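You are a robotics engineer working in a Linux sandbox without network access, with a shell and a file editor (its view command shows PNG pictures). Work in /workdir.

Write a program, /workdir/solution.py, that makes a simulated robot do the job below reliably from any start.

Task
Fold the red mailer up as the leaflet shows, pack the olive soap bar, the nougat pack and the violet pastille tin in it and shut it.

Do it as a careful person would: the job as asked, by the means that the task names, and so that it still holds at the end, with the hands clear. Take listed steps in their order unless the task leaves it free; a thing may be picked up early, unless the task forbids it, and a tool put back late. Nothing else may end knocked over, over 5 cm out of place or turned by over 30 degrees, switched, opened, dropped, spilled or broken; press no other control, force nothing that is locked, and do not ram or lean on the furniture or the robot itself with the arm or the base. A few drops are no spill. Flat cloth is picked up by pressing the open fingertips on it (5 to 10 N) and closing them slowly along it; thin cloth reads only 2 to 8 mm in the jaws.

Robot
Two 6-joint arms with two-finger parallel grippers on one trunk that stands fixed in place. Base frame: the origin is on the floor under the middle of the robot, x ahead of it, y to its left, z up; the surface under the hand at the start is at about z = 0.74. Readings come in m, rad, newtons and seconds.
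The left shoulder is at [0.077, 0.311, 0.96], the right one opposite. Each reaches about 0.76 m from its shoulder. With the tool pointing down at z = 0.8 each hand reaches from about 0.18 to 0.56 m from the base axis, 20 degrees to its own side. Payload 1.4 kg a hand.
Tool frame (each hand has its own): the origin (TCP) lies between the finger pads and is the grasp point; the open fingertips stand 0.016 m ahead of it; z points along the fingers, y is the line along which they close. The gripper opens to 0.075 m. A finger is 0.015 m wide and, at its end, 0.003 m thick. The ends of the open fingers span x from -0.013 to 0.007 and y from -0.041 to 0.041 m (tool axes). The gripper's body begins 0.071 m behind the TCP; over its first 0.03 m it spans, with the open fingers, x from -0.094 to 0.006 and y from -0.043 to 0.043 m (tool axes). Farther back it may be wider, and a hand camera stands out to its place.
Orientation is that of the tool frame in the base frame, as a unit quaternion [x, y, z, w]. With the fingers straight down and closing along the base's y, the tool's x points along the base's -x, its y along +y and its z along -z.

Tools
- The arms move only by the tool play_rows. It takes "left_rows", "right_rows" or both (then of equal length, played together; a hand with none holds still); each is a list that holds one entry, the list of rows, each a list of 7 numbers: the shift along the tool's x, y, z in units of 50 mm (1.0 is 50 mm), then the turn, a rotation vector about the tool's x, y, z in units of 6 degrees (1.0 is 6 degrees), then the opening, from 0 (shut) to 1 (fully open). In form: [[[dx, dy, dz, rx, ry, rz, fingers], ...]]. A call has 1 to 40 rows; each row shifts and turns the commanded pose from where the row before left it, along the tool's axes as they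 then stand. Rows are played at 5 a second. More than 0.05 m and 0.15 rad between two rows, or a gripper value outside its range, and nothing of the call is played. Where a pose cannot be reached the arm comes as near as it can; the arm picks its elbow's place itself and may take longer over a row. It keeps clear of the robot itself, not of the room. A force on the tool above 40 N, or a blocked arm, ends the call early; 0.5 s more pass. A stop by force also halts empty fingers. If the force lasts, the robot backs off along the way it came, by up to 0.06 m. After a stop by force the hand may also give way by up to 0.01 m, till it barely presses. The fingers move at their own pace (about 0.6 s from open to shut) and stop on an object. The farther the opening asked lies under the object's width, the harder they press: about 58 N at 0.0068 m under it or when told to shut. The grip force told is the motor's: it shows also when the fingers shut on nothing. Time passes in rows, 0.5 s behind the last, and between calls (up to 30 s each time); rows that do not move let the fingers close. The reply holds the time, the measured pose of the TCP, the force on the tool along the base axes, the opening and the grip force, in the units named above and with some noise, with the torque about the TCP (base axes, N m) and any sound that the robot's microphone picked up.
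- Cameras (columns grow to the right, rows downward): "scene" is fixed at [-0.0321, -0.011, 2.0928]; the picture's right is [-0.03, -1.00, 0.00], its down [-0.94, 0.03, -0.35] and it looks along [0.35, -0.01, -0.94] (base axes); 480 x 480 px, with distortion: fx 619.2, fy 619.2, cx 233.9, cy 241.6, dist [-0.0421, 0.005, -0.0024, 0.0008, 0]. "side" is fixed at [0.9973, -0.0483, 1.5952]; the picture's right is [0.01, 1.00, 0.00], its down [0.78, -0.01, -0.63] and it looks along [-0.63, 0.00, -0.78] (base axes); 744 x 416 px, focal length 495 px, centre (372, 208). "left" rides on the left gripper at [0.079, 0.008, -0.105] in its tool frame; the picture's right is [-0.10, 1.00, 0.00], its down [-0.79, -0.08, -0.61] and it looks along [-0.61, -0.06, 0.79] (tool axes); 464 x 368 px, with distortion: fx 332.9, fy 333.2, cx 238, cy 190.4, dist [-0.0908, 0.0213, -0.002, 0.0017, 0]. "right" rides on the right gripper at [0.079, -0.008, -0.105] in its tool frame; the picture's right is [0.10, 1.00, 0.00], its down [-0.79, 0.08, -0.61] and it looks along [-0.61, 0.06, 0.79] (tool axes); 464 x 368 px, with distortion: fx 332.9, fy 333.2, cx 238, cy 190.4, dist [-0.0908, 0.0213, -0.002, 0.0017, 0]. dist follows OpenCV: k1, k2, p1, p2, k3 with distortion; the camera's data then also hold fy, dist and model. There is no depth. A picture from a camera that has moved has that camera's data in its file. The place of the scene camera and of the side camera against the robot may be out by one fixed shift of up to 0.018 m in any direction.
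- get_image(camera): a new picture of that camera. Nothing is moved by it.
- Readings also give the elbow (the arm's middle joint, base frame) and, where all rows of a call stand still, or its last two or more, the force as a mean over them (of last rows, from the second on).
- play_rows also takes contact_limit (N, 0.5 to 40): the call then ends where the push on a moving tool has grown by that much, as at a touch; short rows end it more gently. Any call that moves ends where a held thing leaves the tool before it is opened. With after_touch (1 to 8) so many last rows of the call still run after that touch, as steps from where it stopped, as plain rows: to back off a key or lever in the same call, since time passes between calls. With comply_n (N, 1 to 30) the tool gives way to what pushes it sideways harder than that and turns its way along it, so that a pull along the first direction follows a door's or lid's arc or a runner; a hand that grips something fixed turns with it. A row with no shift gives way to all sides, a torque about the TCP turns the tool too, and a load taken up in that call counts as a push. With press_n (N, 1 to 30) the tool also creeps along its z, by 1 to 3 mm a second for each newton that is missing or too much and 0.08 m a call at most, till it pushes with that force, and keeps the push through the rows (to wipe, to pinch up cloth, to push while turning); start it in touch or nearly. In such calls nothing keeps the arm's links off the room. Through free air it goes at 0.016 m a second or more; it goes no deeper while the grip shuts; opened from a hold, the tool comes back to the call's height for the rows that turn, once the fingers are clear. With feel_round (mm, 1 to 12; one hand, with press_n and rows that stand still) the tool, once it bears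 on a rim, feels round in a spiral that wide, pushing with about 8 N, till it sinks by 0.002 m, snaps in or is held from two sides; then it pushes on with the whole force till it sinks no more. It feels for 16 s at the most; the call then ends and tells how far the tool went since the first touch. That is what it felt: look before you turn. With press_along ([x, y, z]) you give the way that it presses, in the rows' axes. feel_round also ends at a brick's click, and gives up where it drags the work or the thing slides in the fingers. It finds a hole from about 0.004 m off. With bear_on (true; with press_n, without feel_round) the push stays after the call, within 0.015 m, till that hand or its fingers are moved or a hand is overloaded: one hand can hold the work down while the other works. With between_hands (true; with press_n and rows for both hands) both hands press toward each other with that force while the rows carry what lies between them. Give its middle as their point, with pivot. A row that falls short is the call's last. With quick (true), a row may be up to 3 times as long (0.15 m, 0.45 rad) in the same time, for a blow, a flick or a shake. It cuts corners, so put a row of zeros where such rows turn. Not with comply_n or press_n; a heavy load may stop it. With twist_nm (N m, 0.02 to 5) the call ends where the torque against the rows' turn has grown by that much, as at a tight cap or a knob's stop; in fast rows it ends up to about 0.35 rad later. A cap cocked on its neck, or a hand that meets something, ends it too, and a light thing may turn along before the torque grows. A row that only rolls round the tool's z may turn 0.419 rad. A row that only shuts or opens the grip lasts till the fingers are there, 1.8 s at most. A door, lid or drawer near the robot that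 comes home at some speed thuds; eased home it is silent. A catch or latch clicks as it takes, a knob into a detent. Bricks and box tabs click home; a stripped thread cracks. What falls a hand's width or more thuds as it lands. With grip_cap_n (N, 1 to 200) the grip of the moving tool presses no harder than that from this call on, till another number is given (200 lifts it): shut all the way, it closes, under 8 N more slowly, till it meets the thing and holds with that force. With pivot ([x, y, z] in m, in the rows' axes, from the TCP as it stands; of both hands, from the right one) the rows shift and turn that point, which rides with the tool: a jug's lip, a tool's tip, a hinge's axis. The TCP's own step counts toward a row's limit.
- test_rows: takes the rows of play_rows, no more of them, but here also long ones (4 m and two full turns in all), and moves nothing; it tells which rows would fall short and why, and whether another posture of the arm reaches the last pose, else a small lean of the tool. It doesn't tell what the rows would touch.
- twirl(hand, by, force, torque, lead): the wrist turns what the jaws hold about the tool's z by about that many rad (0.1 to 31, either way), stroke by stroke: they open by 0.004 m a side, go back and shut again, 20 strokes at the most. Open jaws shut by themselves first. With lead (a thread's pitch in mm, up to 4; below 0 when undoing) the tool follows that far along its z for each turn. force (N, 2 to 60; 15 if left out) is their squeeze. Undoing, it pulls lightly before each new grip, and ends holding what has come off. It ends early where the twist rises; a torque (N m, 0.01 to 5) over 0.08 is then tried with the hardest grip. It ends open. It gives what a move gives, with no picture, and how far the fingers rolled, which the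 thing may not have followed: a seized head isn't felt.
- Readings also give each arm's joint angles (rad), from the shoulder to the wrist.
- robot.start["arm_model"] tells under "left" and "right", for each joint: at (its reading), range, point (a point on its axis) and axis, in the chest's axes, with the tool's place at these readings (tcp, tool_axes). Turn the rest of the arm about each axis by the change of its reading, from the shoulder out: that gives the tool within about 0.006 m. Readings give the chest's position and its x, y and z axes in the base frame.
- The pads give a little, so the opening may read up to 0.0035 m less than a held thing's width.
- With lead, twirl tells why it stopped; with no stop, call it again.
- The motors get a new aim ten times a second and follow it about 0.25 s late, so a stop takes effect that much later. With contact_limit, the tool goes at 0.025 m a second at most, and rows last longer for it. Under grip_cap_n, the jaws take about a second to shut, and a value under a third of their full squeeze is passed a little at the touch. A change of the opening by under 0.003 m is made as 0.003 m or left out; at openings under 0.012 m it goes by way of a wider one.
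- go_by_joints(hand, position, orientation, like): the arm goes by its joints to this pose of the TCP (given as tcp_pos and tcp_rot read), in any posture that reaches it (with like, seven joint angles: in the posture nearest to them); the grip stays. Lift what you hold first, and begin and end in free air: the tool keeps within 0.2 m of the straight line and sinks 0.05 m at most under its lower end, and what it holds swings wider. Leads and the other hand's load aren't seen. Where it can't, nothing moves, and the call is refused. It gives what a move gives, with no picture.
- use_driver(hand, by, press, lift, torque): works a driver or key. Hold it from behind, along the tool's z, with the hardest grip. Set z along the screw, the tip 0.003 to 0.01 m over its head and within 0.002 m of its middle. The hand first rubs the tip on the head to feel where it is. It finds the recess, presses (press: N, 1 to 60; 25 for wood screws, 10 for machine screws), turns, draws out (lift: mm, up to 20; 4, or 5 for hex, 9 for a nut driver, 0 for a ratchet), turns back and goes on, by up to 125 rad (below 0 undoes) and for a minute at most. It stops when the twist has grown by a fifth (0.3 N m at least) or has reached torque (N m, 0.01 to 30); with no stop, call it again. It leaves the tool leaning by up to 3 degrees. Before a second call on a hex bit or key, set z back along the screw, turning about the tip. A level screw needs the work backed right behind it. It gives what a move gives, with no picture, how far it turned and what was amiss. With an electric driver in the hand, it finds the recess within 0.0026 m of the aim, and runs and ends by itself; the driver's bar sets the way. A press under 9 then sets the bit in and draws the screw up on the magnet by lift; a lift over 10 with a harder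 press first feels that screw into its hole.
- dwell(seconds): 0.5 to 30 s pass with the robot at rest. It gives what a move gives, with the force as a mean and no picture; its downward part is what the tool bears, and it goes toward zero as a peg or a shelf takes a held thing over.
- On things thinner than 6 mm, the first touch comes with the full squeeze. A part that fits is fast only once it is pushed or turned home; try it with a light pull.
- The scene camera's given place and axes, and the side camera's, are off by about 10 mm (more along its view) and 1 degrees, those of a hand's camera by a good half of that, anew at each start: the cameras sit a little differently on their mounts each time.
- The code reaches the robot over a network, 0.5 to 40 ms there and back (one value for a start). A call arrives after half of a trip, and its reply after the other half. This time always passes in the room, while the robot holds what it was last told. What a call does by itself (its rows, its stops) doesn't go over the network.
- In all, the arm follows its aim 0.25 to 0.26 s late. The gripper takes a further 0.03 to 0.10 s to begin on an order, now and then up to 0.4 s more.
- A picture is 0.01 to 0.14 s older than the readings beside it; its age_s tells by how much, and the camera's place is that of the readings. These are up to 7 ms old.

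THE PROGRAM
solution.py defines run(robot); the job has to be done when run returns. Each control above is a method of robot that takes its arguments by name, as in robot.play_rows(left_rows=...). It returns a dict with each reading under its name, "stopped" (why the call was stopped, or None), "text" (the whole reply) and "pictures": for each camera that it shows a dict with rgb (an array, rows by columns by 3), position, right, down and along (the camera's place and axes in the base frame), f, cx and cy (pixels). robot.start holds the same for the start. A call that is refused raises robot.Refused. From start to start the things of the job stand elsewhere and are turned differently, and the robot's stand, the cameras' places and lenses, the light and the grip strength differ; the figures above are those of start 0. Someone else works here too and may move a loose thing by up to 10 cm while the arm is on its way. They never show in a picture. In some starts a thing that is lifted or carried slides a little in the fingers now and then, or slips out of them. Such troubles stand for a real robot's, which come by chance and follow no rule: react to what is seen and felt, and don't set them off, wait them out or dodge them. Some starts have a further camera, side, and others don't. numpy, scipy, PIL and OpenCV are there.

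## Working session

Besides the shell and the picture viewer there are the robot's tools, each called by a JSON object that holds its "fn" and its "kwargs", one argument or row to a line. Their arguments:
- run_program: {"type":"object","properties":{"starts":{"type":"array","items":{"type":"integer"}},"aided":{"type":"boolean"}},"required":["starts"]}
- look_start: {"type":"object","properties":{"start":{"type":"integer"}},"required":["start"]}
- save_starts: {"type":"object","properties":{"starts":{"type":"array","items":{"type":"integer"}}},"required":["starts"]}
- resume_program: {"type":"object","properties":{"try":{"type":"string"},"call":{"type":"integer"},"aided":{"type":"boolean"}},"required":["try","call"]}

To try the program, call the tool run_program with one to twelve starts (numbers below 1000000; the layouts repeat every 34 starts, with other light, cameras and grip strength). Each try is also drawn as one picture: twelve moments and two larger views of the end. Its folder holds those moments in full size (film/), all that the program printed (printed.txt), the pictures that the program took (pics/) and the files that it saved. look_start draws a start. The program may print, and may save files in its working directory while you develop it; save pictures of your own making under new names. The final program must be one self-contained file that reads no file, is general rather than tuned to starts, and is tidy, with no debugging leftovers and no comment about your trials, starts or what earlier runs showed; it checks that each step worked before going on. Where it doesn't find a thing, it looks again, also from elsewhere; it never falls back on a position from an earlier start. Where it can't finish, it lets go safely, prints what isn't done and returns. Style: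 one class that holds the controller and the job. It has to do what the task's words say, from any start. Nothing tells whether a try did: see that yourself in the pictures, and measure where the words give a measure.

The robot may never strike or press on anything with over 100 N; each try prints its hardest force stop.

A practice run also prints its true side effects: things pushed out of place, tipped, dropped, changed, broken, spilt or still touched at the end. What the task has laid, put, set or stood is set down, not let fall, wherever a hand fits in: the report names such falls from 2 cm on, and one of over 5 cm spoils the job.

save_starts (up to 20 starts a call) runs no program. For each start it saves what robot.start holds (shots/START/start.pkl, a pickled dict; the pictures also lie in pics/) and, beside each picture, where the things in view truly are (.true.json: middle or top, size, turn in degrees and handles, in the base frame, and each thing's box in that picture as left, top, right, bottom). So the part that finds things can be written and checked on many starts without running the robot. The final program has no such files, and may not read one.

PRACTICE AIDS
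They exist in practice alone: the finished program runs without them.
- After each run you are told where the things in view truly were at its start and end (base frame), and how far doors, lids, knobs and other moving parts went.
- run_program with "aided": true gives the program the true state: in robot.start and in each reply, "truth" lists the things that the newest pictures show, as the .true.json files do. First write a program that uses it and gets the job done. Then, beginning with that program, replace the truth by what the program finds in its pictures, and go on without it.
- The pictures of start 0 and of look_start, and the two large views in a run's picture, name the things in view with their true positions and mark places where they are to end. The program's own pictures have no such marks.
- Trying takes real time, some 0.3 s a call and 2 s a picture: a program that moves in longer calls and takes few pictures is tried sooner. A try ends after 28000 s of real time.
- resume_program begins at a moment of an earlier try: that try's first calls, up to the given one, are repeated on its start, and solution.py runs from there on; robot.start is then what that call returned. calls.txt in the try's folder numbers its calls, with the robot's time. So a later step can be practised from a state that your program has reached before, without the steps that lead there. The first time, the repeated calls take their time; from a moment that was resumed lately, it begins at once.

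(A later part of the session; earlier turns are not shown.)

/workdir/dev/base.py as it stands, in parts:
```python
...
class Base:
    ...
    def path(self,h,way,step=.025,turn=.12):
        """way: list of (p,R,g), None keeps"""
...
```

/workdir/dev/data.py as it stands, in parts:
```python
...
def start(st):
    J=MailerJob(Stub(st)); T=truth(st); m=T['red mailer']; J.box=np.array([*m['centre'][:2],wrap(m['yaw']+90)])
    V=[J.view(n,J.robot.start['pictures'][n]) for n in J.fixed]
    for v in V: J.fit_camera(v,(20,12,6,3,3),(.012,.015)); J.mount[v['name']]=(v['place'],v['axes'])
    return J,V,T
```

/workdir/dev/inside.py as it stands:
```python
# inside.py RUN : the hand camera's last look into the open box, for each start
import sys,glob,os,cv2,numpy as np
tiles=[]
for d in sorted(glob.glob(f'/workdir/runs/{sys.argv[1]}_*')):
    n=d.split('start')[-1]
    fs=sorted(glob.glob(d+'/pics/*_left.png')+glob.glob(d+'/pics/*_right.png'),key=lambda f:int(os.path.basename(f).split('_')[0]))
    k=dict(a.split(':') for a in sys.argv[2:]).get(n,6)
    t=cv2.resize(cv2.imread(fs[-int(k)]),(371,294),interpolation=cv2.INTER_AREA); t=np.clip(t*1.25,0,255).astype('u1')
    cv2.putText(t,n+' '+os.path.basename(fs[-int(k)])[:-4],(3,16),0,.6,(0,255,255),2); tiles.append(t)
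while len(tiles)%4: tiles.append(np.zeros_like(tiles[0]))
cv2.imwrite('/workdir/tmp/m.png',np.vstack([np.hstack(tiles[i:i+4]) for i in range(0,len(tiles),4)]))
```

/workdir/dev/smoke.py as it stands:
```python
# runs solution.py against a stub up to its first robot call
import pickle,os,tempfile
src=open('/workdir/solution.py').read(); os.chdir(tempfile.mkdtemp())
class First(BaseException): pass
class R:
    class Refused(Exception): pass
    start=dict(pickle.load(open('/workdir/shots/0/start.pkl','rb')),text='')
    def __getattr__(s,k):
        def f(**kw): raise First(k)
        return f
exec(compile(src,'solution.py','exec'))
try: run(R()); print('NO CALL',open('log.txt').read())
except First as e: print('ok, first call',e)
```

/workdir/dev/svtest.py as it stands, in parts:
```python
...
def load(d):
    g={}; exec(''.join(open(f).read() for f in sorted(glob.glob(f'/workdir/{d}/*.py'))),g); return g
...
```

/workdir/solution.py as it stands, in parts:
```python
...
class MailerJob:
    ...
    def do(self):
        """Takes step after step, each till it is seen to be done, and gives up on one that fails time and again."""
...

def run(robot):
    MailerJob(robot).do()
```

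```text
truly, at the start (base frame, m): red mailer middle [0.51, 0.11, 0.741], turned 156.0 degrees; olive soap bar middle [0.642, 0.306, 0.748], turned 20.0 degrees; red mailer inside top [0.508, 0.106, 0.743], turned 156.0 degrees; nougat pack middle [0.548, -0.197, 0.748], turned -34.0 degrees; violet pastille tin middle [0.4, 0.336, 0.748], turned -42.0 degrees; red mailer right lid wing middle [0.345, -0.002, 0.741], turned to 0.0 degrees (shut 90.0, open 0.0); red mailer tuck flap middle [0.408, -0.118, 0.741], turned to -0.0 degrees (shut 90.0, open 0.0); red mailer right back ear middle [0.372, 0.079, 0.741], turned to 0.0 degrees (shut 90.0, open 0.0); red mailer lid middle [0.441, -0.045, 0.741], turned to -0.0 degrees (shut 90.0, open 0.0); red mailer right inner wall middle [0.332, 0.189, 0.741], turned to -0.0 degrees (shut 90.0, open 0.0); red mailer right wall top middle [0.364, 0.175, 0.741], turned to -0.0 degrees (shut 90.0, open 0.0); red mailer right outer wall middle [0.395, 0.161, 0.741], turned to -0.0 degrees (shut 90.0, open 0.0); red mailer right front ear middle [0.44, 0.233, 0.741], turned to -0.0 degrees (shut 90.0, open 0.0); red mailer back wall middle [0.475, 0.032, 0.741], turned to -0.0 degrees (shut 90.0, open 0.0); red mailer left lid wing middle [0.537, -0.088, 0.741], turned to 0.0 degrees (shut 90.0, open 0.0); small tower leg middle [0.399, -0.314, 0.766], turned -90.0 degrees
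truly, at the end (base frame, m): red mailer left wall top middle [0.392, 0.127, 0.805], turned to 85.5 degrees (shut 90.0, open 0.0); red mailer left outer wall middle [0.391, 0.13, 0.773], turned to 89.6 degrees (shut 90.0, open 0.0); red mailer left inner wall middle [0.393, 0.123, 0.774], turned to 93.9 degrees (shut 90.0, open 0.0); red mailer left lid wing middle [0.395, 0.118, 0.779], turned to 93.2 degrees (shut 90.0, open 0.0)
truly, parts that move: red mailer right lid wing turns from 90 (shut) to 0 (open) degrees: 0 at the start, 0 to 153.5 on the way, 91.7 at the end; red mailer tuck flap turns from 90 (shut) to 0 (open) degrees: -0 at the start, -0 to 131.9 on the way, 88.1 at the end; red mailer right back ear turns from 90 (shut) to 0 (open) degrees: 0 at the start, -23.8 to 153.6 on the way, 89.5 at the end; red mailer lid turns from 90 (shut) to 0 (open) degrees: -0 at the start, -3.6 to 91.5 on the way, 91.5 at the end; red mailer right inner wall turns from 90 (shut) to 0 (open) degrees: -0 at the start, -0 to 113.4 on the way, 90.6 at the end; red mailer right wall top turns from 90 (shut) to 0 (open) degrees: -0 at the start, -0 to 98.2 on the way, 88.8 at the end; red mailer right outer wall turns from 90 (shut) to 0 (open) degrees: -0 at the start, -2.1 to 90.9 on the way, 89.6 at the end; red mailer right front ear turns from 90 (shut) to 0 (open) degrees: -0 at the start, -21.7 to 151.8 on the way, 89.5 at the end
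The mailer is folded, packed and shut.

start 17011: the program ran to its end; ended at 1274 s after 616 calls; force stops 0; side effects: none; picture: runs/111_start17011/film.png
truly, at the start (base frame, m): red mailer middle [0.531, -0.088, 0.741], turned 73.0 degrees; olive soap bar middle [0.451, 0.244, 0.748], turned -168.0 degrees; red mailer inside top [0.527, -0.087, 0.743], turned 73.0 degrees; nougat pack middle [0.359, -0.323, 0.748], turned -116.0 degrees; violet pastille tin middle [0.354, 0.169, 0.748], turned 8.0 degrees; red mailer left lid wing middle [0.338, -0.139, 0.741], turned to 0.0 degrees (shut 90.0, open 0.0); red mailer left back ear middle [0.417, -0.172, 0.741], turned to 0.0 degrees (shut 90.0, open 0.0); red mailer left wall top middle [0.484, -0.241, 0.741], turned to 0.0 degrees (shut 90.0, open 0.0); red mailer right lid wing middle [0.399, 0.062, 0.741], turned to 0.0 degrees (shut 90.0, open 0.0); red mailer left outer wall middle [0.494, -0.207, 0.741], turned to -0.0 degrees (shut 90.0, open 0.0); red mailer left inner wall middle [0.474, -0.273, 0.741], turned to 0.0 degrees (shut 90.0, open 0.0); red mailer lid middle [0.368, -0.038, 0.741], turned to -0.0 degrees (shut 90.0, open 0.0); red mailer back wall middle [0.449, -0.063, 0.741], turned to -0.0 degrees (shut 90.0, open 0.0); red mailer tuck flap middle [0.292, -0.015, 0.741], turned to -0.0 degrees (shut 90.0, open 0.0); small tower leg middle [0.349, -0.414, 0.766], turned -90.0 degrees; red mailer right back ear middle [0.483, 0.046, 0.741], turned to 0.0 degrees (shut 90.0, open 0.0)
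truly, at the end (base frame, m): red mailer left wall top middle [0.374, 0.077, 0.805], turned to 86.6 degrees (shut 90.0, open 0.0); red mailer left outer wall middle [0.374, 0.081, 0.773], turned to 89.6 degrees (shut 90.0, open 0.0); red mailer left inner wall middle [0.375, 0.073, 0.774], turned to 92.7 degrees (shut 90.0, open 0.0); red mailer left lid wing middle [0.377, 0.069, 0.779], turned to 91.3 degrees (shut 90.0, open 0.0); small tower leg middle [0.349, -0.546, 0.766], turned 0.0 degrees
truly, parts that move: red mailer left lid wing turns from 90 (shut) to 0 (open) degrees: 0 at the start, 0 to 152.7 on the way, 91.3 at the end; red mailer left back ear turns from 90 (shut) to 0 (open) degrees: 0 at the start, -20.9 to 144.8 on the way, 89.5 at the end; red mailer left wall top turns from 90 (shut) to 0 (open) degrees: 0 at the start, -0.2 to 98.2 on the way, 86.6 at the end; red mailer right lid wing turns from 90 (shut) to 0 (open) degrees: 0 at the start, 0 to 153.6 on the way, 89.8 at the end; red mailer left outer wall turns from 90 (shut) to 0 (open) degrees: -0 at the start, -0 to 90.4 on the way, 89.6 at the end; red mailer left inner wall turns from 90 (shut) to 0 (open) degrees: 0 at the start, 0 to 119.8 on the way, 92.7 at the end; red mailer lid turns from 90 (shut) to 0 (open) degrees: -0 at the start, -3.5 to 91.5 on the way, 91.4 at the end; red mailer back wall turns from 90 (shut) to 0 (open) degrees: -0 at the start, -0 to 145.3 on the way, 91 at the end
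The mailer is folded, packed and shut.

start 17012: the program ran to its end; ended at 1206 s after 577 calls; force stops 0; side effects: none; picture: runs/111_start17012/film.png
truly, at the start (base frame, m): red mailer middle [0.463, -0.247, 0.741], turned -2.0 degrees; olive soap bar middle [0.412, 0.178, 0.748], turned -151.0 degrees; red mailer inside top [0.463, -0.243, 0.743], turned -2.0 degrees; nougat pack middle [0.359, -0.417, 0.748], turned 88.0 degrees; violet pastille tin middle [0.331, 0.04, 0.748], turned 84.0 degrees; red mailer left lid wing middle [0.362, -0.074, 0.741], turned to 0.0 degrees (shut 90.0, open 0.0); red mailer left back ear middle [0.351, -0.159, 0.741], turned to 0.0 degrees (shut 90.0, open 0.0); red mailer tuck flap middle [0.47, 0.003, 0.741], turned to -0.0 degrees (shut 90.0, open 0.0); red mailer left outer wall middle [0.338, -0.243, 0.741], turned to -0.0 degrees (shut 90.0, open 0.0); red mailer left wall top middle [0.303, -0.242, 0.741], turned to 0.0 degrees (shut 90.0, open 0.0); red mailer left front ear middle [0.346, -0.327, 0.741], turned to -0.0 degrees (shut 90.0, open 0.0); red mailer lid middle [0.467, -0.077, 0.741], turned to -0.0 degrees (shut 90.0, open 0.0); red mailer left inner wall middle [0.269, -0.241, 0.741], turned to 0.0 degrees (shut 90.0, open 0.0); red mailer front wall middle [0.46, -0.332, 0.741], turned to 0.0 degrees (shut 90.0, open 0.0); red mailer back wall middle [0.465, -0.161, 0.741], turned to -0.0 degrees (shut 90.0, open 0.0); small tower leg middle [0.299, -0.464, 0.766], turned -90.0 degrees
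truly, at the end (base frame, m): small tower leg middle [0.299, -0.464, 0.766], turned -90.0 degrees; small tower leg middle [0.305, -0.533, 0.766], turned 90.0 degrees; small tower leg middle [0.299, -0.596, 0.766], turned 0.0 degrees; small tower leg middle [0.299, -0.653, 0.766], turned -90.0 degrees; red mailer left wall top middle [0.365, 0.054, 0.804], turned to 91.6 degrees (shut 90.0, open 0.0); red mailer left outer wall middle [0.365, 0.057, 0.773], turned to 89.6 degrees (shut 90.0, open 0.0)
truly, parts that move: red mailer left lid wing turns from 90 (shut) to 0 (open) degrees: 0 at the start, 0 to 151 on the way, 90.2 at the end; red mailer left back ear turns from 90 (shut) to 0 (open) degrees: 0 at the start, -20.3 to 138.9 on the way, 89.5 at the end; red mailer tuck flap turns from 90 (shut) to 0 (open) degrees: -0 at the start, -0 to 133 on the way, 88.2 at the end; red mailer left outer wall turns from 90 (shut) to 0 (open) degrees: -0 at the start, -0.1 to 90.4 on the way, 89.6 at the end; red mailer left wall top turns from 90 (shut) to 0 (open) degrees: 0 at the start, -0.2 to 98.1 on the way, 91.6 at the end; red mailer left front ear turns from 90 (shut) to 0 (open) degrees: -0 at the start, -15 to 151.6 on the way, 89.5 at the end; red mailer lid turns from 90 (shut) to 0 (open) degrees: -0 at the start, -3.4 to 91.5 on the way, 91.4 at the end; red mailer left inner wall turns from 90 (shut) to 0 (open) degrees: 0 at the start, -0.1 to 120.1 on the way, 87.7 at the end
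The mailer is folded, packed and shut.

start 17013: the program ran to its end; ended at 1253 s after 595 calls; force stops 0; side effects: none; picture: runs/111_start17013/film.png
truly, at the start (base frame, m): red mailer middle [0.485, 0.033, 0.741], turned 65.0 degrees; olive soap bar middle [0.378, 0.28, 0.748], turned 36.0 degrees; red mailer inside top [0.481, 0.035, 0.743], turned 65.0 degrees; nougat pack middle [0.473, -0.257, 0.748], turned 125.0 degrees; violet pastille tin middle [0.274, 0.278, 0.748], turned -39.0 degrees; red mailer left lid wing middle [0.287, 0.008, 0.741], turned to 0.0 degrees (shut 90.0, open 0.0); red mailer left back ear middle [0.361, -0.036, 0.741], turned to 0.0 degrees (shut 90.0, open 0.0); red mailer lid middle [0.331, 0.103, 0.741], turned to -0.0 degrees (shut 90.0, open 0.0); red mailer left wall top middle [0.419, -0.112, 0.741], turned to 0.0 degrees (shut 90.0, open 0.0); red mailer left inner wall middle [0.404, -0.144, 0.741], turned to 0.0 degrees (shut 90.0, open 0.0); red mailer left outer wall middle [0.433, -0.081, 0.741], turned to -0.0 degrees (shut 90.0, open 0.0); red mailer back wall middle [0.407, 0.069, 0.741], turned to -0.0 degrees (shut 90.0, open 0.0); red mailer tuck flap middle [0.258, 0.137, 0.741], turned to -0.0 degrees (shut 90.0, open 0.0); red mailer right lid wing middle [0.375, 0.199, 0.741], turned to 0.0 degrees (shut 90.0, open 0.0); red mailer left front ear middle [0.514, -0.106, 0.741], turned to -0.0 degrees (shut 90.0, open 0.0); red mailer right back ear middle [0.456, 0.171, 0.741], turned to 0.0 degrees (shut 90.0, open 0.0)
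truly, at the end (base frame, m): small tower leg middle [0.305, -0.433, 0.766], turned 90.0 degrees; small tower leg middle [0.299, -0.496, 0.766], turned 0.0 degrees; small tower leg middle [0.299, -0.364, 0.766], turned -90.0 degrees; tower arch middle [0.368, -0.47, 0.762], turned -90.0 degrees; tower arch middle [0.368, -0.385, 0.762], turned -90.0 degrees; small tower leg middle [0.299, -0.553, 0.766], turned -90.0 degrees; tower arch middle [0.42, -0.47, 0.762], turned -90.0 degrees; tower arch middle [0.42, -0.385, 0.762], turned -90.0 degrees; narrow tower shaft middle [0.34, -0.61, 0.761], turned -90.0 degrees; large tower leg middle [0.487, -0.467, 0.773], turned -90.0 degrees; large tower leg middle [0.497, -0.381, 0.773], turned 180.0 degrees; tower base middle [0.5, -0.605, 0.747], turned -90.0 degrees; large tower leg middle [0.57, -0.467, 0.773], turned -90.0 degrees; large tower leg middle [0.57, -0.391, 0.773], turned 0.0 degrees; red mailer right wall top middle [0.394, -0.052, 0.805], turned to 86.8 degrees (shut 90.0, open 0.0)
truly, parts that move: red mailer left lid wing turns from 90 (shut) to 0 (open) degrees: 0 at the start, -0.1 to 149.4 on the way, 89.2 at the end; red mailer left back ear turns from 90 (shut) to 0 (open) degrees: 0 at the start, -22.2 to 138.4 on the way, 89.5 at the end; red mailer lid turns from 90 (shut) to 0 (open) degrees: -0 at the start, -3.2 to 91.5 on the way, 91.5 at the end; red mailer left wall top turns from 90 (shut) to 0 (open) degrees: 0 at the start, -0.2 to 98.1 on the way, 92.7 at the end; red mailer left inner wall turns from 90 (shut) to 0 (open) degrees: 0 at the start, 0 to 119.3 on the way, 86.6 at the end; red mailer left outer wall turns from 90 (shut) to 0 (open) degrees: -0 at the start, -0 to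 90.4 on the way, 89.6 at the end; red mailer back wall turns from 90 (shut) to 0 (open) degrees: -0 at the start, -0 to 145.8 on the way, 91 at the end; red mailer tuck flap turns from 90 (shut) to 0 (open) degrees: -0 at the start, -0.3 to 129 on the way, 88.1 at the end
While turning the blank: the left hand does not get to its place
The mailer is folded, packed and shut.

start 17014: the program ran to its end; ended at 1362 s after 650 calls; force stops 0; side effects: none; picture: runs/111_start17014/film.png
truly, at the start (base frame, m): red mailer middle [0.531, -0.176, 0.741], turned 76.0 degrees; olive soap bar middle [0.439, 0.082, 0.748], turned 155.0 degrees; red mailer inside top [0.527, -0.175, 0.743], turned 76.0 degrees; nougat pack middle [0.414, -0.389, 0.748], turned 52.0 degrees; violet pastille tin middle [0.537, 0.171, 0.748], turned 47.0 degrees; red mailer left lid wing middle [0.341, -0.238, 0.741], turned to 0.0 degrees (shut 90.0, open 0.0); red mailer lid middle [0.366, -0.136, 0.741], turned to -0.0 degrees (shut 90.0, open 0.0); red mailer tuck flap middle [0.288, -0.117, 0.741], turned to -0.0 degrees (shut 90.0, open 0.0); red mailer left back ear middle [0.423, -0.267, 0.741], turned to 0.0 degrees (shut 90.0, open 0.0); red mailer back wall middle [0.448, -0.156, 0.741], turned to -0.0 degrees (shut 90.0, open 0.0); red mailer right lid wing middle [0.391, -0.034, 0.741], turned to 0.0 degrees (shut 90.0, open 0.0); red mailer left outer wall middle [0.502, -0.298, 0.741], turned to -0.0 degrees (shut 90.0, open 0.0); red mailer left wall top middle [0.493, -0.331, 0.741], turned to 0.0 degrees (shut 90.0, open 0.0); red mailer right back ear middle [0.476, -0.046, 0.741], turned to 0.0 degrees (shut 90.0, open 0.0); red mailer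 left inner wall middle [0.485, -0.365, 0.741], turned to 0.0 degrees (shut 90.0, open 0.0); small tower leg middle [0.349, -0.464, 0.766], turned -90.0 degrees
truly, at the end (base frame, m): red mailer left wall top middle [0.35, 0.05, 0.805], turned to 85.6 degrees (shut 90.0, open 0.0)
truly, parts that move: red mailer left lid wing turns from 90 (shut) to 0 (open) degrees: 0 at the start, 0 to 148.2 on the way, 89 at the end; red mailer lid turns from 90 (shut) to 0 (open) degrees: -0 at the start, -3.7 to 90.2 on the way, 89.4 at the end; red mailer tuck flap turns from 90 (shut) to 0 (open) degrees: -0 at the start, -0.3 to 131.3 on the way, 90.3 at the end; red mailer left back ear turns from 90 (shut) to 0 (open) degrees: 0 at the start, -23 to 141.6 on the way, 89.5 at the end; red mailer back wall turns from 90 (shut) to 0 (open) degrees: -0 at the start, -0 to 146.1 on the way, 91.2 at the end; red mailer right lid wing turns from 90 (shut) to 0 (open) degrees: 0 at the start, 0 to 154.6 on the way, 92.6 at the end; red mailer left outer wall turns from 90 (shut) to 0 (open) degrees: -0 at the start, -0 to 90.4 on the way, 89.6 at the end; red mailer left wall top turns from 90 (shut) to 0 (open) degrees: 0 at the start, -0.2 to 98.2 on the way, 85.6 at the end
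While packing the pastille tin: stopped in row 6 (left hand): the held thing left the tool; the commanded pose is now the measured one
The mailer is folded, packed and shut.

start 17018: the program ran to its end; ended at 1276 s after 605 calls; force stops 0; side effects: none; picture: runs/111_start17018/film.png
truly, at the start (base frame, m): red mailer middle [0.465, 0.078, 0.741], turned -95.0 degrees; olive soap bar middle [0.739, 0.255, 0.748], turned -54.0 degrees; red mailer inside top [0.469, 0.078, 0.743], turned -95.0 degrees; nougat pack middle [0.687, -0.244, 0.748], turned -126.0 degrees; violet pastille tin middle [0.607, 0.303, 0.748], turned 111.0 degrees; red mailer left front ear middle [0.392, 0.199, 0.741], turned to -0.0 degrees (shut 90.0, open 0.0); red mailer right front ear middle [0.371, -0.027, 0.741], turned to -0.0 degrees (shut 90.0, open 0.0); red mailer left outer wall middle [0.477, 0.203, 0.741], turned to -0.0 degrees (shut 90.0, open 0.0); red mailer left wall top middle [0.48, 0.238, 0.741], turned to 0.0 degrees (shut 90.0, open 0.0); red mailer left inner wall middle [0.483, 0.272, 0.741], turned to 0.0 degrees (shut 90.0, open 0.0); red mailer right inner wall middle [0.448, -0.115, 0.741], turned to 0.0 degrees (shut 90.0, open 0.0); red mailer right wall top middle [0.451, -0.081, 0.741], turned to 0.0 degrees (shut 90.0, open 0.0); red mailer front wall middle [0.38, 0.086, 0.741], turned to -0.0 degrees (shut 90.0, open 0.0); red mailer right outer wall middle [0.454, -0.046, 0.741], turned to -0.0 degrees (shut 90.0, open 0.0); red mailer left back ear middle [0.559, 0.184, 0.741], turned to 0.0 degrees (shut 90.0, open 0.0); red mailer back wall middle [0.551, 0.071, 0.741], turned to -0.0 degrees (shut 90.0, open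 0.0)
truly, at the end (base frame, m): small tower leg middle [0.449, -0.446, 0.766], turned 0.0 degrees; small tower leg middle [0.449, -0.503, 0.766], turned -90.0 degrees; small tower leg middle [0.455, -0.383, 0.766], turned 90.0 degrees; small tower leg middle [0.449, -0.314, 0.766], turned -90.0 degrees; tower arch middle [0.518, -0.42, 0.762], turned -90.0 degrees; narrow tower shaft middle [0.49, -0.56, 0.761], turned -90.0 degrees; tower arch middle [0.518, -0.335, 0.762], turned -90.0 degrees; tower arch middle [0.57, -0.42, 0.762], turned -90.0 degrees; tower arch middle [0.57, -0.335, 0.762], turned -90.0 degrees; large tower leg middle [0.637, -0.417, 0.773], turned -90.0 degrees
truly, parts that move: red mailer left front ear turns from 90 (shut) to 0 (open) degrees: -0 at the start, -21.1 to 151.5 on the way, 89.5 at the end; red mailer right front ear turns from 90 (shut) to 0 (open) degrees: -0 at the start, -21.1 to 152.6 on the way, 89.5 at the end; red mailer left outer wall turns from 90 (shut) to 0 (open) degrees: -0 at the start, -0 to 90.4 on the way, 89.6 at the end; red mailer left wall top turns from 90 (shut) to 0 (open) degrees: 0 at the start, -0.1 to 98.2 on the way, 92.8 at the end; red mailer left inner wall turns from 90 (shut) to 0 (open) degrees: 0 at the start, -0.1 to 115.4 on the way, 86.5 at the end; red mailer right inner wall turns from 90 (shut) to 0 (open) degrees: 0 at the start, 0 to 112.1 on the way, 94 at the end; red mailer right wall top turns from 90 (shut) to 0 (open) degrees: 0 at the start, 0 to 98 on the way, 85.3 at the end; red mailer front wall turns from 90 (shut) to 0 (open) degrees: -0 at the start, -2.5 to 145.7 on the way, 89.4 at the end
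The mailer is folded, packed and shut.

start 17031: the program ran to its end; ended at 1205 s after 554 calls; force stops 0; side effects: none; picture: runs/111_start17031/film.png
truly, at the start (base frame, m): red mailer middle [0.433, 0.068, 0.741], turned -130.0 degrees; olive soap bar middle [0.459, 0.294, 0.748], turned 123.0 degrees; red mailer inside top [0.436, 0.065, 0.743], turned -130.0 degrees; nougat pack middle [0.449, -0.25, 0.748], turned 5.0 degrees; violet pastille tin middle [0.273, 0.234, 0.748], turned 45.0 degrees; red mailer right inner wall middle [0.309, -0.081, 0.741], turned to 0.0 degrees (shut 90.0, open 0.0); red mailer right wall top middle [0.33, -0.055, 0.741], turned to 0.0 degrees (shut 90.0, open 0.0); red mailer front wall middle [0.367, 0.122, 0.741], turned to 0.0 degrees (shut 90.0, open 0.0); red mailer left front ear middle [0.441, 0.209, 0.741], turned to -0.0 degrees (shut 90.0, open 0.0); red mailer right outer wall middle [0.353, -0.028, 0.741], turned to -0.0 degrees (shut 90.0, open 0.0); red mailer right front ear middle [0.295, 0.034, 0.741], turned to -0.0 degrees (shut 90.0, open 0.0); red mailer right back ear middle [0.425, -0.073, 0.741], turned to 0.0 degrees (shut 90.0, open 0.0); red mailer left outer wall middle [0.513, 0.164, 0.741], turned to -0.0 degrees (shut 90.0, open 0.0); red mailer left wall top middle [0.535, 0.191, 0.741], turned to 0.0 degrees (shut 90.0, open 0.0); red mailer left inner wall middle [0.557, 0.217, 0.741], turned to 0.0 degrees (shut 90.0, open 0.0); red mailer right lid wing middle [0.496, -0.121, 0.741], turned to 0.0 degrees (shut 90.0, open 0.0)
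truly, at the end (base frame, m): small tower leg middle [0.249, -0.496, 0.766], turned 0.0 degrees; small tower leg middle [0.249, -0.553, 0.766], turned -90.0 degrees; small tower leg middle [0.255, -0.433, 0.766], turned 90.0 degrees; red mailer left wall top middle [0.369, 0.12, 0.804], turned to 92.8 degrees (shut 90.0, open 0.0); small tower leg middle [0.249, -0.364, 0.766], turned -90.0 degrees; red mailer left outer wall middle [0.369, 0.124, 0.773], turned to 89.6 degrees (shut 90.0, open 0.0); red mailer left inner wall middle [0.37, 0.117, 0.773], turned to 86.6 degrees (shut 90.0, open 0.0); red mailer left lid wing middle [0.373, 0.112, 0.779], turned to 91.6 degrees (shut 90.0, open 0.0); narrow tower shaft middle [0.29, -0.61, 0.761], turned -90.0 degrees; tower arch middle [0.318, -0.47, 0.762], turned -90.0 degrees; tower arch middle [0.318, -0.385, 0.762], turned -90.0 degrees
truly, parts that move: red mailer right inner wall turns from 90 (shut) to 0 (open) degrees: 0 at the start, -0.1 to 119.8 on the way, 89.9 at the end; red mailer right wall top turns from 90 (shut) to 0 (open) degrees: 0 at the start, 0 to 90.8 on the way, 89.4 at the end; red mailer front wall turns from 90 (shut) to 0 (open) degrees: 0 at the start, -2.7 to 144.7 on the way, 89.4 at the end; red mailer left front ear turns from 90 (shut) to 0 (open) degrees: -0 at the start, -18.7 to 147.4 on the way, 89.5 at the end; red mailer right outer wall turns from 90 (shut) to 0 (open) degrees: -0 at the start, -0 to 90.7 on the way, 89.6 at the end; red mailer right front ear turns from 90 (shut) to 0 (open) degrees: -0 at the start, -18.7 to 155.6 on the way, 89.5 at the end; red mailer right back ear turns from 90 (shut) to 0 (open) degrees: 0 at the start, -20.6 to 145.9 on the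 way, 89.5 at the end; red mailer left outer wall turns from 90 (shut) to 0 (open) degrees: -0 at the start, -0 to 90.4 on the way, 89.6 at the end
While moving the nougat pack aside: the nougat pack is not in the jaws
The mailer is folded, packed and shut.

start 17032: the program ran to its end; ended at 1174 s after 538 calls; force stops 0; side effects: none; picture: runs/111_start17032/film.png
truly, at the start (base frame, m): red mailer middle [0.5, -0.054, 0.741], turned 153.0 degrees; olive soap bar middle [0.646, 0.085, 0.748], turned -105.0 degrees; red mailer inside top [0.498, -0.058, 0.743], turned 153.0 degrees; nougat pack middle [0.49, -0.426, 0.748], turned -83.0 degrees; violet pastille tin middle [0.394, 0.142, 0.748], turned 63.0 degrees; red mailer right inner wall middle [0.327, 0.035, 0.741], turned to -0.0 degrees (shut 90.0, open 0.0); red mailer right wall top middle [0.357, 0.019, 0.741], turned to -0.0 degrees (shut 90.0, open 0.0); red mailer right lid wing middle [0.329, -0.157, 0.741], turned to 0.0 degrees (shut 90.0, open 0.0); red mailer right front ear middle [0.437, 0.073, 0.741], turned to -0.0 degrees (shut 90.0, open 0.0); red mailer right outer wall middle [0.388, 0.003, 0.741], turned to -0.0 degrees (shut 90.0, open 0.0); red mailer right back ear middle [0.36, -0.077, 0.741], turned to 0.0 degrees (shut 90.0, open 0.0); red mailer lid middle [0.422, -0.205, 0.741], turned to -0.0 degrees (shut 90.0, open 0.0); red mailer tuck flap middle [0.386, -0.276, 0.741], turned to -0.0 degrees (shut 90.0, open 0.0); red mailer back wall middle [0.461, -0.13, 0.741], turned to -0.0 degrees (shut 90.0, open 0.0); red mailer front wall middle [0.539, 0.022, 0.741], turned to 0.0 degrees (shut 90.0, open 0.0); red mailer left lid wing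 middle [0.516, -0.253, 0.741], turned to 0.0 degrees (shut 90.0, open 0.0)
truly, at the end (base frame, m): red mailer left wall top middle [0.375, 0.055, 0.804], turned to 93.2 degrees (shut 90.0, open 0.0)
truly, parts that move: red mailer right inner wall turns from 90 (shut) to 0 (open) degrees: -0 at the start, -0.1 to 114.1 on the way, 94.5 at the end; red mailer right wall top turns from 90 (shut) to 0 (open) degrees: -0 at the start, -0.1 to 98.1 on the way, 84.8 at the end; red mailer right lid wing turns from 90 (shut) to 0 (open) degrees: 0 at the start, 0 to 154 on the way, 92.1 at the end; red mailer right front ear turns from 90 (shut) to 0 (open) degrees: -0 at the start, -14.4 to 153.4 on the way, 89.5 at the end; red mailer right outer wall turns from 90 (shut) to 0 (open) degrees: -0 at the start, -2.1 to 90.6 on the way, 89.6 at the end; red mailer right back ear turns from 90 (shut) to 0 (open) degrees: 0 at the start, -19 to 146.5 on the way, 89.5 at the end; red mailer lid turns from 90 (shut) to 0 (open) degrees: -0 at the start, -3.6 to 91.5 on the way, 91.5 at the end; red mailer tuck flap turns from 90 (shut) to 0 (open) degrees: -0 at the start, -0.3 to 131.9 on the way, 88.1 at the end
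While moving the pastille tin aside: the pastille tin is not in the jaws
The mailer is folded, packed and shut.

start 17033: the program ran to its end; ended at 1145 s after 576 calls; force stops 0; side effects: none; picture: runs/111_start17033/film.png
truly, at the start (base frame, m): red mailer middle [0.492, -0.077, 0.741], turned 10.0 degrees; olive soap bar middle [0.309, 0.22, 0.748], turned 145.0 degrees; red mailer inside top [0.491, -0.073, 0.743], turned 10.0 degrees; nougat pack middle [0.442, -0.261, 0.748], turned 69.0 degrees; violet pastille tin middle [0.457, 0.266, 0.748], turned -7.0 degrees; red mailer left front ear middle [0.395, -0.179, 0.741], turned to -0.0 degrees (shut 90.0, open 0.0); red mailer left wall top middle [0.335, -0.105, 0.741], turned to 0.0 degrees (shut 90.0, open 0.0); red mailer left outer wall middle [0.369, -0.099, 0.741], turned to -0.0 degrees (shut 90.0, open 0.0); red mailer left inner wall middle [0.301, -0.111, 0.741], turned to 0.0 degrees (shut 90.0, open 0.0); red mailer left lid wing middle [0.359, 0.072, 0.741], turned to 0.0 degrees (shut 90.0, open 0.0); red mailer front wall middle [0.507, -0.161, 0.741], turned to 0.0 degrees (shut 90.0, open 0.0); red mailer left back ear middle [0.365, -0.014, 0.741], turned to 0.0 degrees (shut 90.0, open 0.0); small tower leg middle [0.299, -0.364, 0.766], turned -90.0 degrees; tower arch middle [0.368, -0.385, 0.762], turned -90.0 degrees; red mailer tuck flap middle [0.449, 0.169, 0.741], turned to -0.0 degrees (shut 90.0, open 0.0); tower arch middle [0.42, -0.385, 0.762], turned -90.0 degrees
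truly, at the end (base frame, m): small tower leg middle [0.305, -0.433, 0.766], turned 90.0 degrees; small tower leg middle [0.299, -0.496, 0.766], turned 0.0 degrees; small tower leg middle [0.299, -0.364, 0.766], turned -90.0 degrees; tower arch middle [0.368, -0.47, 0.762], turned -90.0 degrees; tower arch middle [0.368, -0.385, 0.762], turned -90.0 degrees; small tower leg middle [0.299, -0.553, 0.766], turned -90.0 degrees; tower arch middle [0.42, -0.47, 0.762], turned -90.0 degrees; tower arch middle [0.42, -0.385, 0.762], turned -90.0 degrees; narrow tower shaft middle [0.34, -0.61, 0.761], turned -90.0 degrees; large tower leg middle [0.487, -0.467, 0.773], turned -90.0 degrees; large tower leg middle [0.497, -0.381, 0.773], turned 180.0 degrees; tower base middle [0.5, -0.605, 0.747], turned -90.0 degrees; large tower leg middle [0.57, -0.467, 0.773], turned -90.0 degrees; large tower leg middle [0.57, -0.391, 0.773], turned 0.0 degrees; red mailer left wall top middle [0.386, 0.114, 0.805], turned to 90.0 degrees (shut 90.0, open 0.0); red mailer left outer wall middle [0.385, 0.117, 0.773], turned to 89.6 degrees (shut 90.0, open 0.0)
truly, parts that move: red mailer left front ear turns from 90 (shut) to 0 (open) degrees: -0 at the start, -21.8 to 149.3 on the way, 89.5 at the end; red mailer left wall top turns from 90 (shut) to 0 (open) degrees: 0 at the start, -0.2 to 98.2 on the way, 90 at the end; red mailer left outer wall turns from 90 (shut) to 0 (open) degrees: -0 at the start, -0 to 90.4 on the way, 89.6 at the end; red mailer left inner wall turns from 90 (shut) to 0 (open) degrees: 0 at the start, 0 to 117.2 on the way, 89.4 at the end; red mailer left lid wing turns from 90 (shut) to 0 (open) degrees: 0 at the start, 0 to 152 on the way, 90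 at the end; red mailer front wall turns from 90 (shut) to 0 (open) degrees: 0 at the start, -2.1 to 145.9 on the way, 89.4 at the end; red mailer left back ear turns from 90 (shut) to 0 (open) degrees: 0 at the start, -22.1 to 142.5 on the way, 89.5 at the end; red mailer tuck flap turns from 90 (shut) to 0 (open) degrees: -0 at the start, -0.2 to 132.4 on the way, 88.1 at the end
The mailer is folded, packed and shut.
```

```bash
cd /workdir && export OMP_NUM_THREADS=1 && cmp solution.py tmp/final_111.py && cmp solution.py runs/111_start17001/solution.py && echo "solution.py is the file that ran"; python3 dev/ends.py 111 && cp tmp/m.png tmp/ends111.png && python3 dev/inside.py 111 && cp tmp/m.png tmp/inside111.png
```

```text
solution.py is the file that ran
```

View /workdir/tmp/ends111.png

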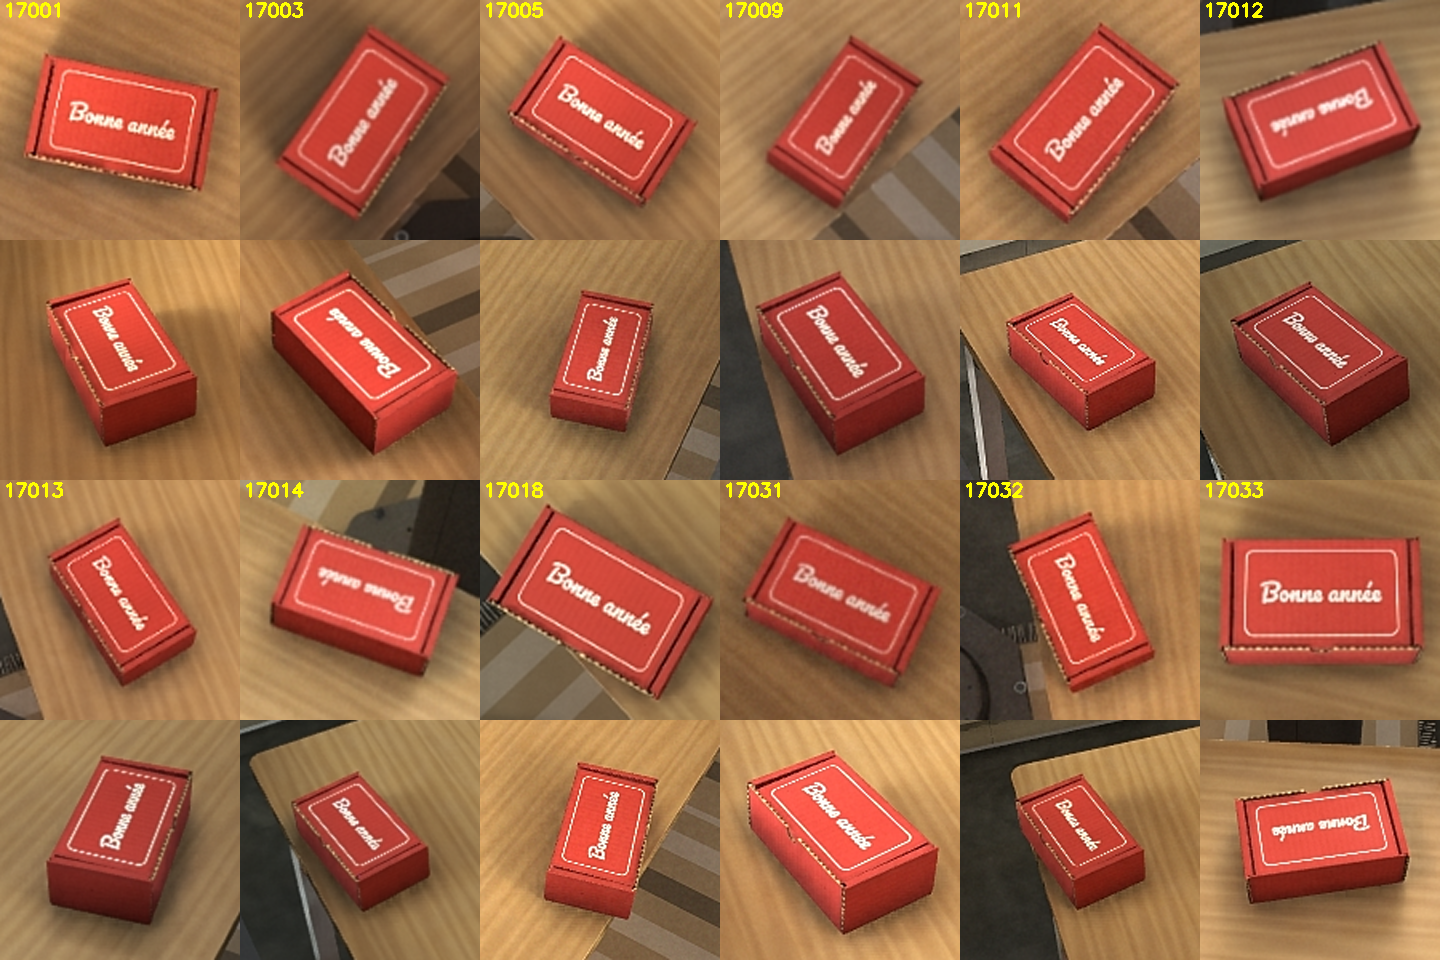

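View /workdir/tmp/inside111.png

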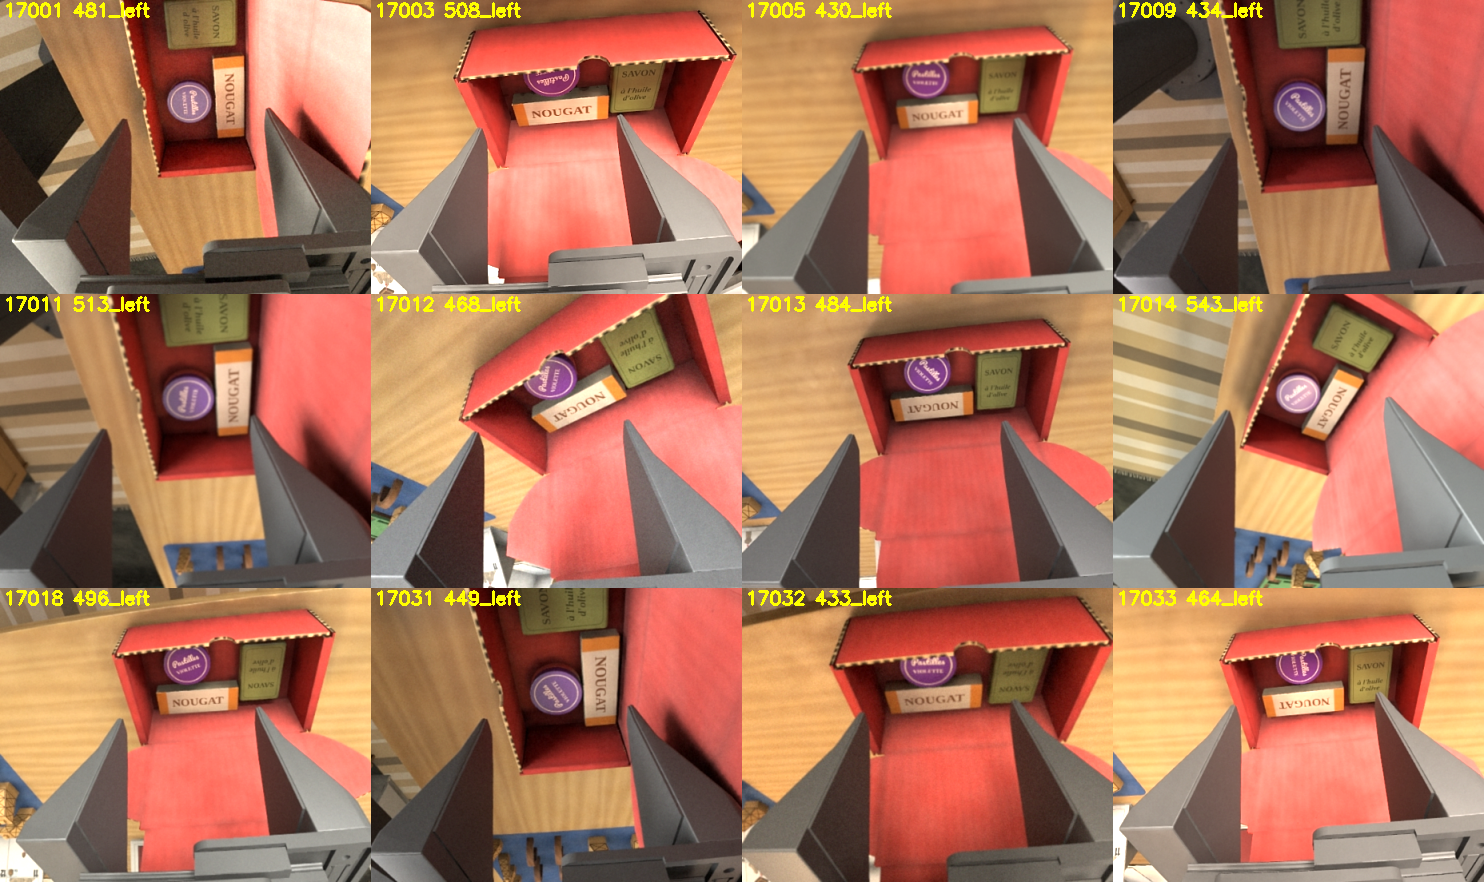

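```bash
cd /workdir && python3 - <<'EOF'
import glob,os,re,ast
seen={}
for d in glob.glob('runs/*_start*'):
    if os.path.exists(d+'/pics/000_scene.png'): seen[int(d.split('start')[1])]=seen.get(int(d.split('start')[1]),False) or os.path.exists(d+'/pics/000_side.png')
import pickle
for f in glob.glob('shots/*/start.pkl'):
    seen[int(f.split('/')[1])]='side' in pickle.load(open(f,'rb'))['pictures']
print(len(seen),'start numbers seen; without side camera:',[n for n,v in seen.items() if not v])
t=ast.parse(open('solution.py').read())
print('top level:',[(type(n).__name__,n.name) for n in t.body if isinstance(n,(ast.ClassDef,ast.FunctionDef))])
src=open('solution.py').read()
names=[n.name for c in t.body if isinstance(c,ast.ClassDef) for n in c.body if isinstance(n,ast.FunctionDef)]
print('unused methods:',[n for n in names if len(re.findall(r'\b'+n+r'\b',src))<2 and n!='__init__'])
EOF
grep -nE "open\(|pickle|truth|imwrite|\.save\(|np\.load|TODO|debug|trial|earlier run" solution.py; grep -n "print(" solution.py; grep -n "self.fixed" solution.py; sed -n 1,30p solution.py
```

```text
117 start numbers seen; without side camera: []
top level: [('FunctionDef', 'turn'), ('FunctionDef', 'about'), ('FunctionDef', 'spin'), ('FunctionDef', 'spin_of'), ('FunctionDef', 'wrap'), ('FunctionDef', 'cutting_pattern'), ('ClassDef', 'Hindered'), ('ClassDef', 'MailerJob'), ('FunctionDef', 'run')]
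unused methods: []
534:                trials = np.vstack([mean + spread * self.chance.normal(size=(79, 3, 6)), [mean]])
535:                ways, costs, clears = judge(trials)
537:                mean, spread = trials[best].mean(axis=0), 0.02 + trials[best].std(axis=0)
2306:                print(f'Not done: {step.what}, and all that comes after it.')
2311:                print(f'While {step.what}: {trouble}')
2316:            print(f"Not done: tucking in the lid's {' and '.join(astray)}.")
2318:            print('The mailer is folded, packed and shut.')
186:        self.fixed = [name for name in self.mount if name not in SIDE]
559:            swing = turn('z', 80 * s * any(s * self.mount[name][0][1] > 0.35 for name in self.fixed))
910:        self.fit_mailer([self.look(name) for name in self.fixed + [hand] * bool(hand)], doubtful)
923:        self.fit_mailer([self.look(name) for name in self.fixed] + views, doubtful)
1189:        fixed = [self.look(name) for name in self.fixed]
1603:        views, pose = [self.look(camera) for camera in self.fixed], None
1769:        views = [self.look(camera) for camera in self.fixed]
"""Folds the red mailer as its leaflet shows, packs the three goods into it and shuts it.

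Places on the mailer are given in its own frame: a runs from the middle of the floor toward the lid, b to the left,
z up from the table. Angles are in degrees unless they are joint angles.
"""
import collections
import contextlib
import functools
import itertools
import re

import cv2
import numpy as np
from scipy.ndimage import binary_fill_holes, distance_transform_edt, map_coordinates, median_filter, minimum_filter
from scipy.optimize import least_squares, minimize
from scipy.spatial import ConvexHull, KDTree
from scipy.spatial.transform import Rotation

TABLE = 0.74
CARD = 0.003
SIDE = {'left': 1.0, 'right': -1.0}
OTHER = {'left': 'right', 'right': 'left'}

# The arm: joint ranges (the elbow is never quite stretched), link masses (kg), the motors' stiffness (N m per rad), and
# how far each joint gives under load unseen by its motor (rad per N m).
JOINT_LOW = np.array([-2.583, -1.536, 0.55, -1.536, 0.035, -2.059])
JOINT_HIGH = np.array([3.019, 2.059, 3.054, 1.536, 3.107, 2.059])
LINK_MASS = np.array([1.2, 1.0, 0.4, 0.8])
JOINT_STIFFNESS = np.array([55.0, 78.0, 54.0, 14.0, 11.5, 11.5])
JOINT_GIVE = np.radians([0.0, 0.06, 0.1, 0.35, 0.0, 0.0])
```

```bash
cd /workdir && sed -n 172,200p solution.py && python3 - <<'EOF'
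s=open('tmp/final_111.py').read()
a="def run(robot):\n    MailerJob(robot).do()"
assert s.count(a)==1
open('solution.py','w').write(s.replace(a,"def run(robot):\n    robot.start['pictures'].pop('side', None)\n    job = MailerJob(robot)\n    print('fixed cameras:', job.fixed)\n    job.do()"))
EOF
tail -6 solution.py; export OMP_NUM_THREADS=1; python3 dev/smoke.py
```

```text
        self.base = {hand: (np.zeros(3), np.eye(3)) for hand in SIDE}
        self.sent = {hand: self.read_pose(hand) for hand in SIDE}
        self.trim = dict.fromkeys(SIDE, np.zeros(6))
        self.goal = {hand: (*self.pose(hand), self.width(hand) / JAW, FREE) for hand in SIDE}
        self.stations, self.last_drags = {}, 0
        self.seating = None
        self.load = None
        self.latched = dict.fromkeys(SIDE, False)
        self.wings_in, self.shut = set(), False
        self.mount = {}
        for name, picture in robot.start['pictures'].items():
            place, axes = self.stated_pose(picture)
            tip, tool = self.read_pose(name) if name in SIDE else (np.zeros(3), np.eye(3))
            self.mount[name] = (tool.T @ (place - tip), tool.T @ axes)
        self.fixed = [name for name in self.mount if name not in SIDE]
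        self.box = np.zeros(3)
        self.fold = dict.fromkeys(PANELS, 0.0)
        self.rim = self.rim_points()
        self.wood = dict.fromkeys(self.mount, np.array([0.26, 0.41, 4.87]))
        self.surely_table = (0.0, 0.0), (0.0, 0.0)
        self.near, self.left, self.right, self.far = 0.0, 0.7, -0.7, np.array([(-1.0, 1.2), (1.0, 1.2)])
        self.goods, self.packed, self.carried, self.decoys = {}, {}, set(), collections.defaultdict(list)
        self.chance = np.random.default_rng(0)

    # ------------------------------------------------------------------ the arms' geometry

    @staticmethod
    def forward(hand, joints):
        """Fingertip, tool axes and the places of shoulder, elbow, both wrist joints and the motor that juts out."""

def run(robot):
    robot.start['pictures'].pop('side', None)
    job = MailerJob(robot)
    print('fixed cameras:', job.fixed)
    job.do()
fixed cameras: ['scene']
ok, first call play_rows
```

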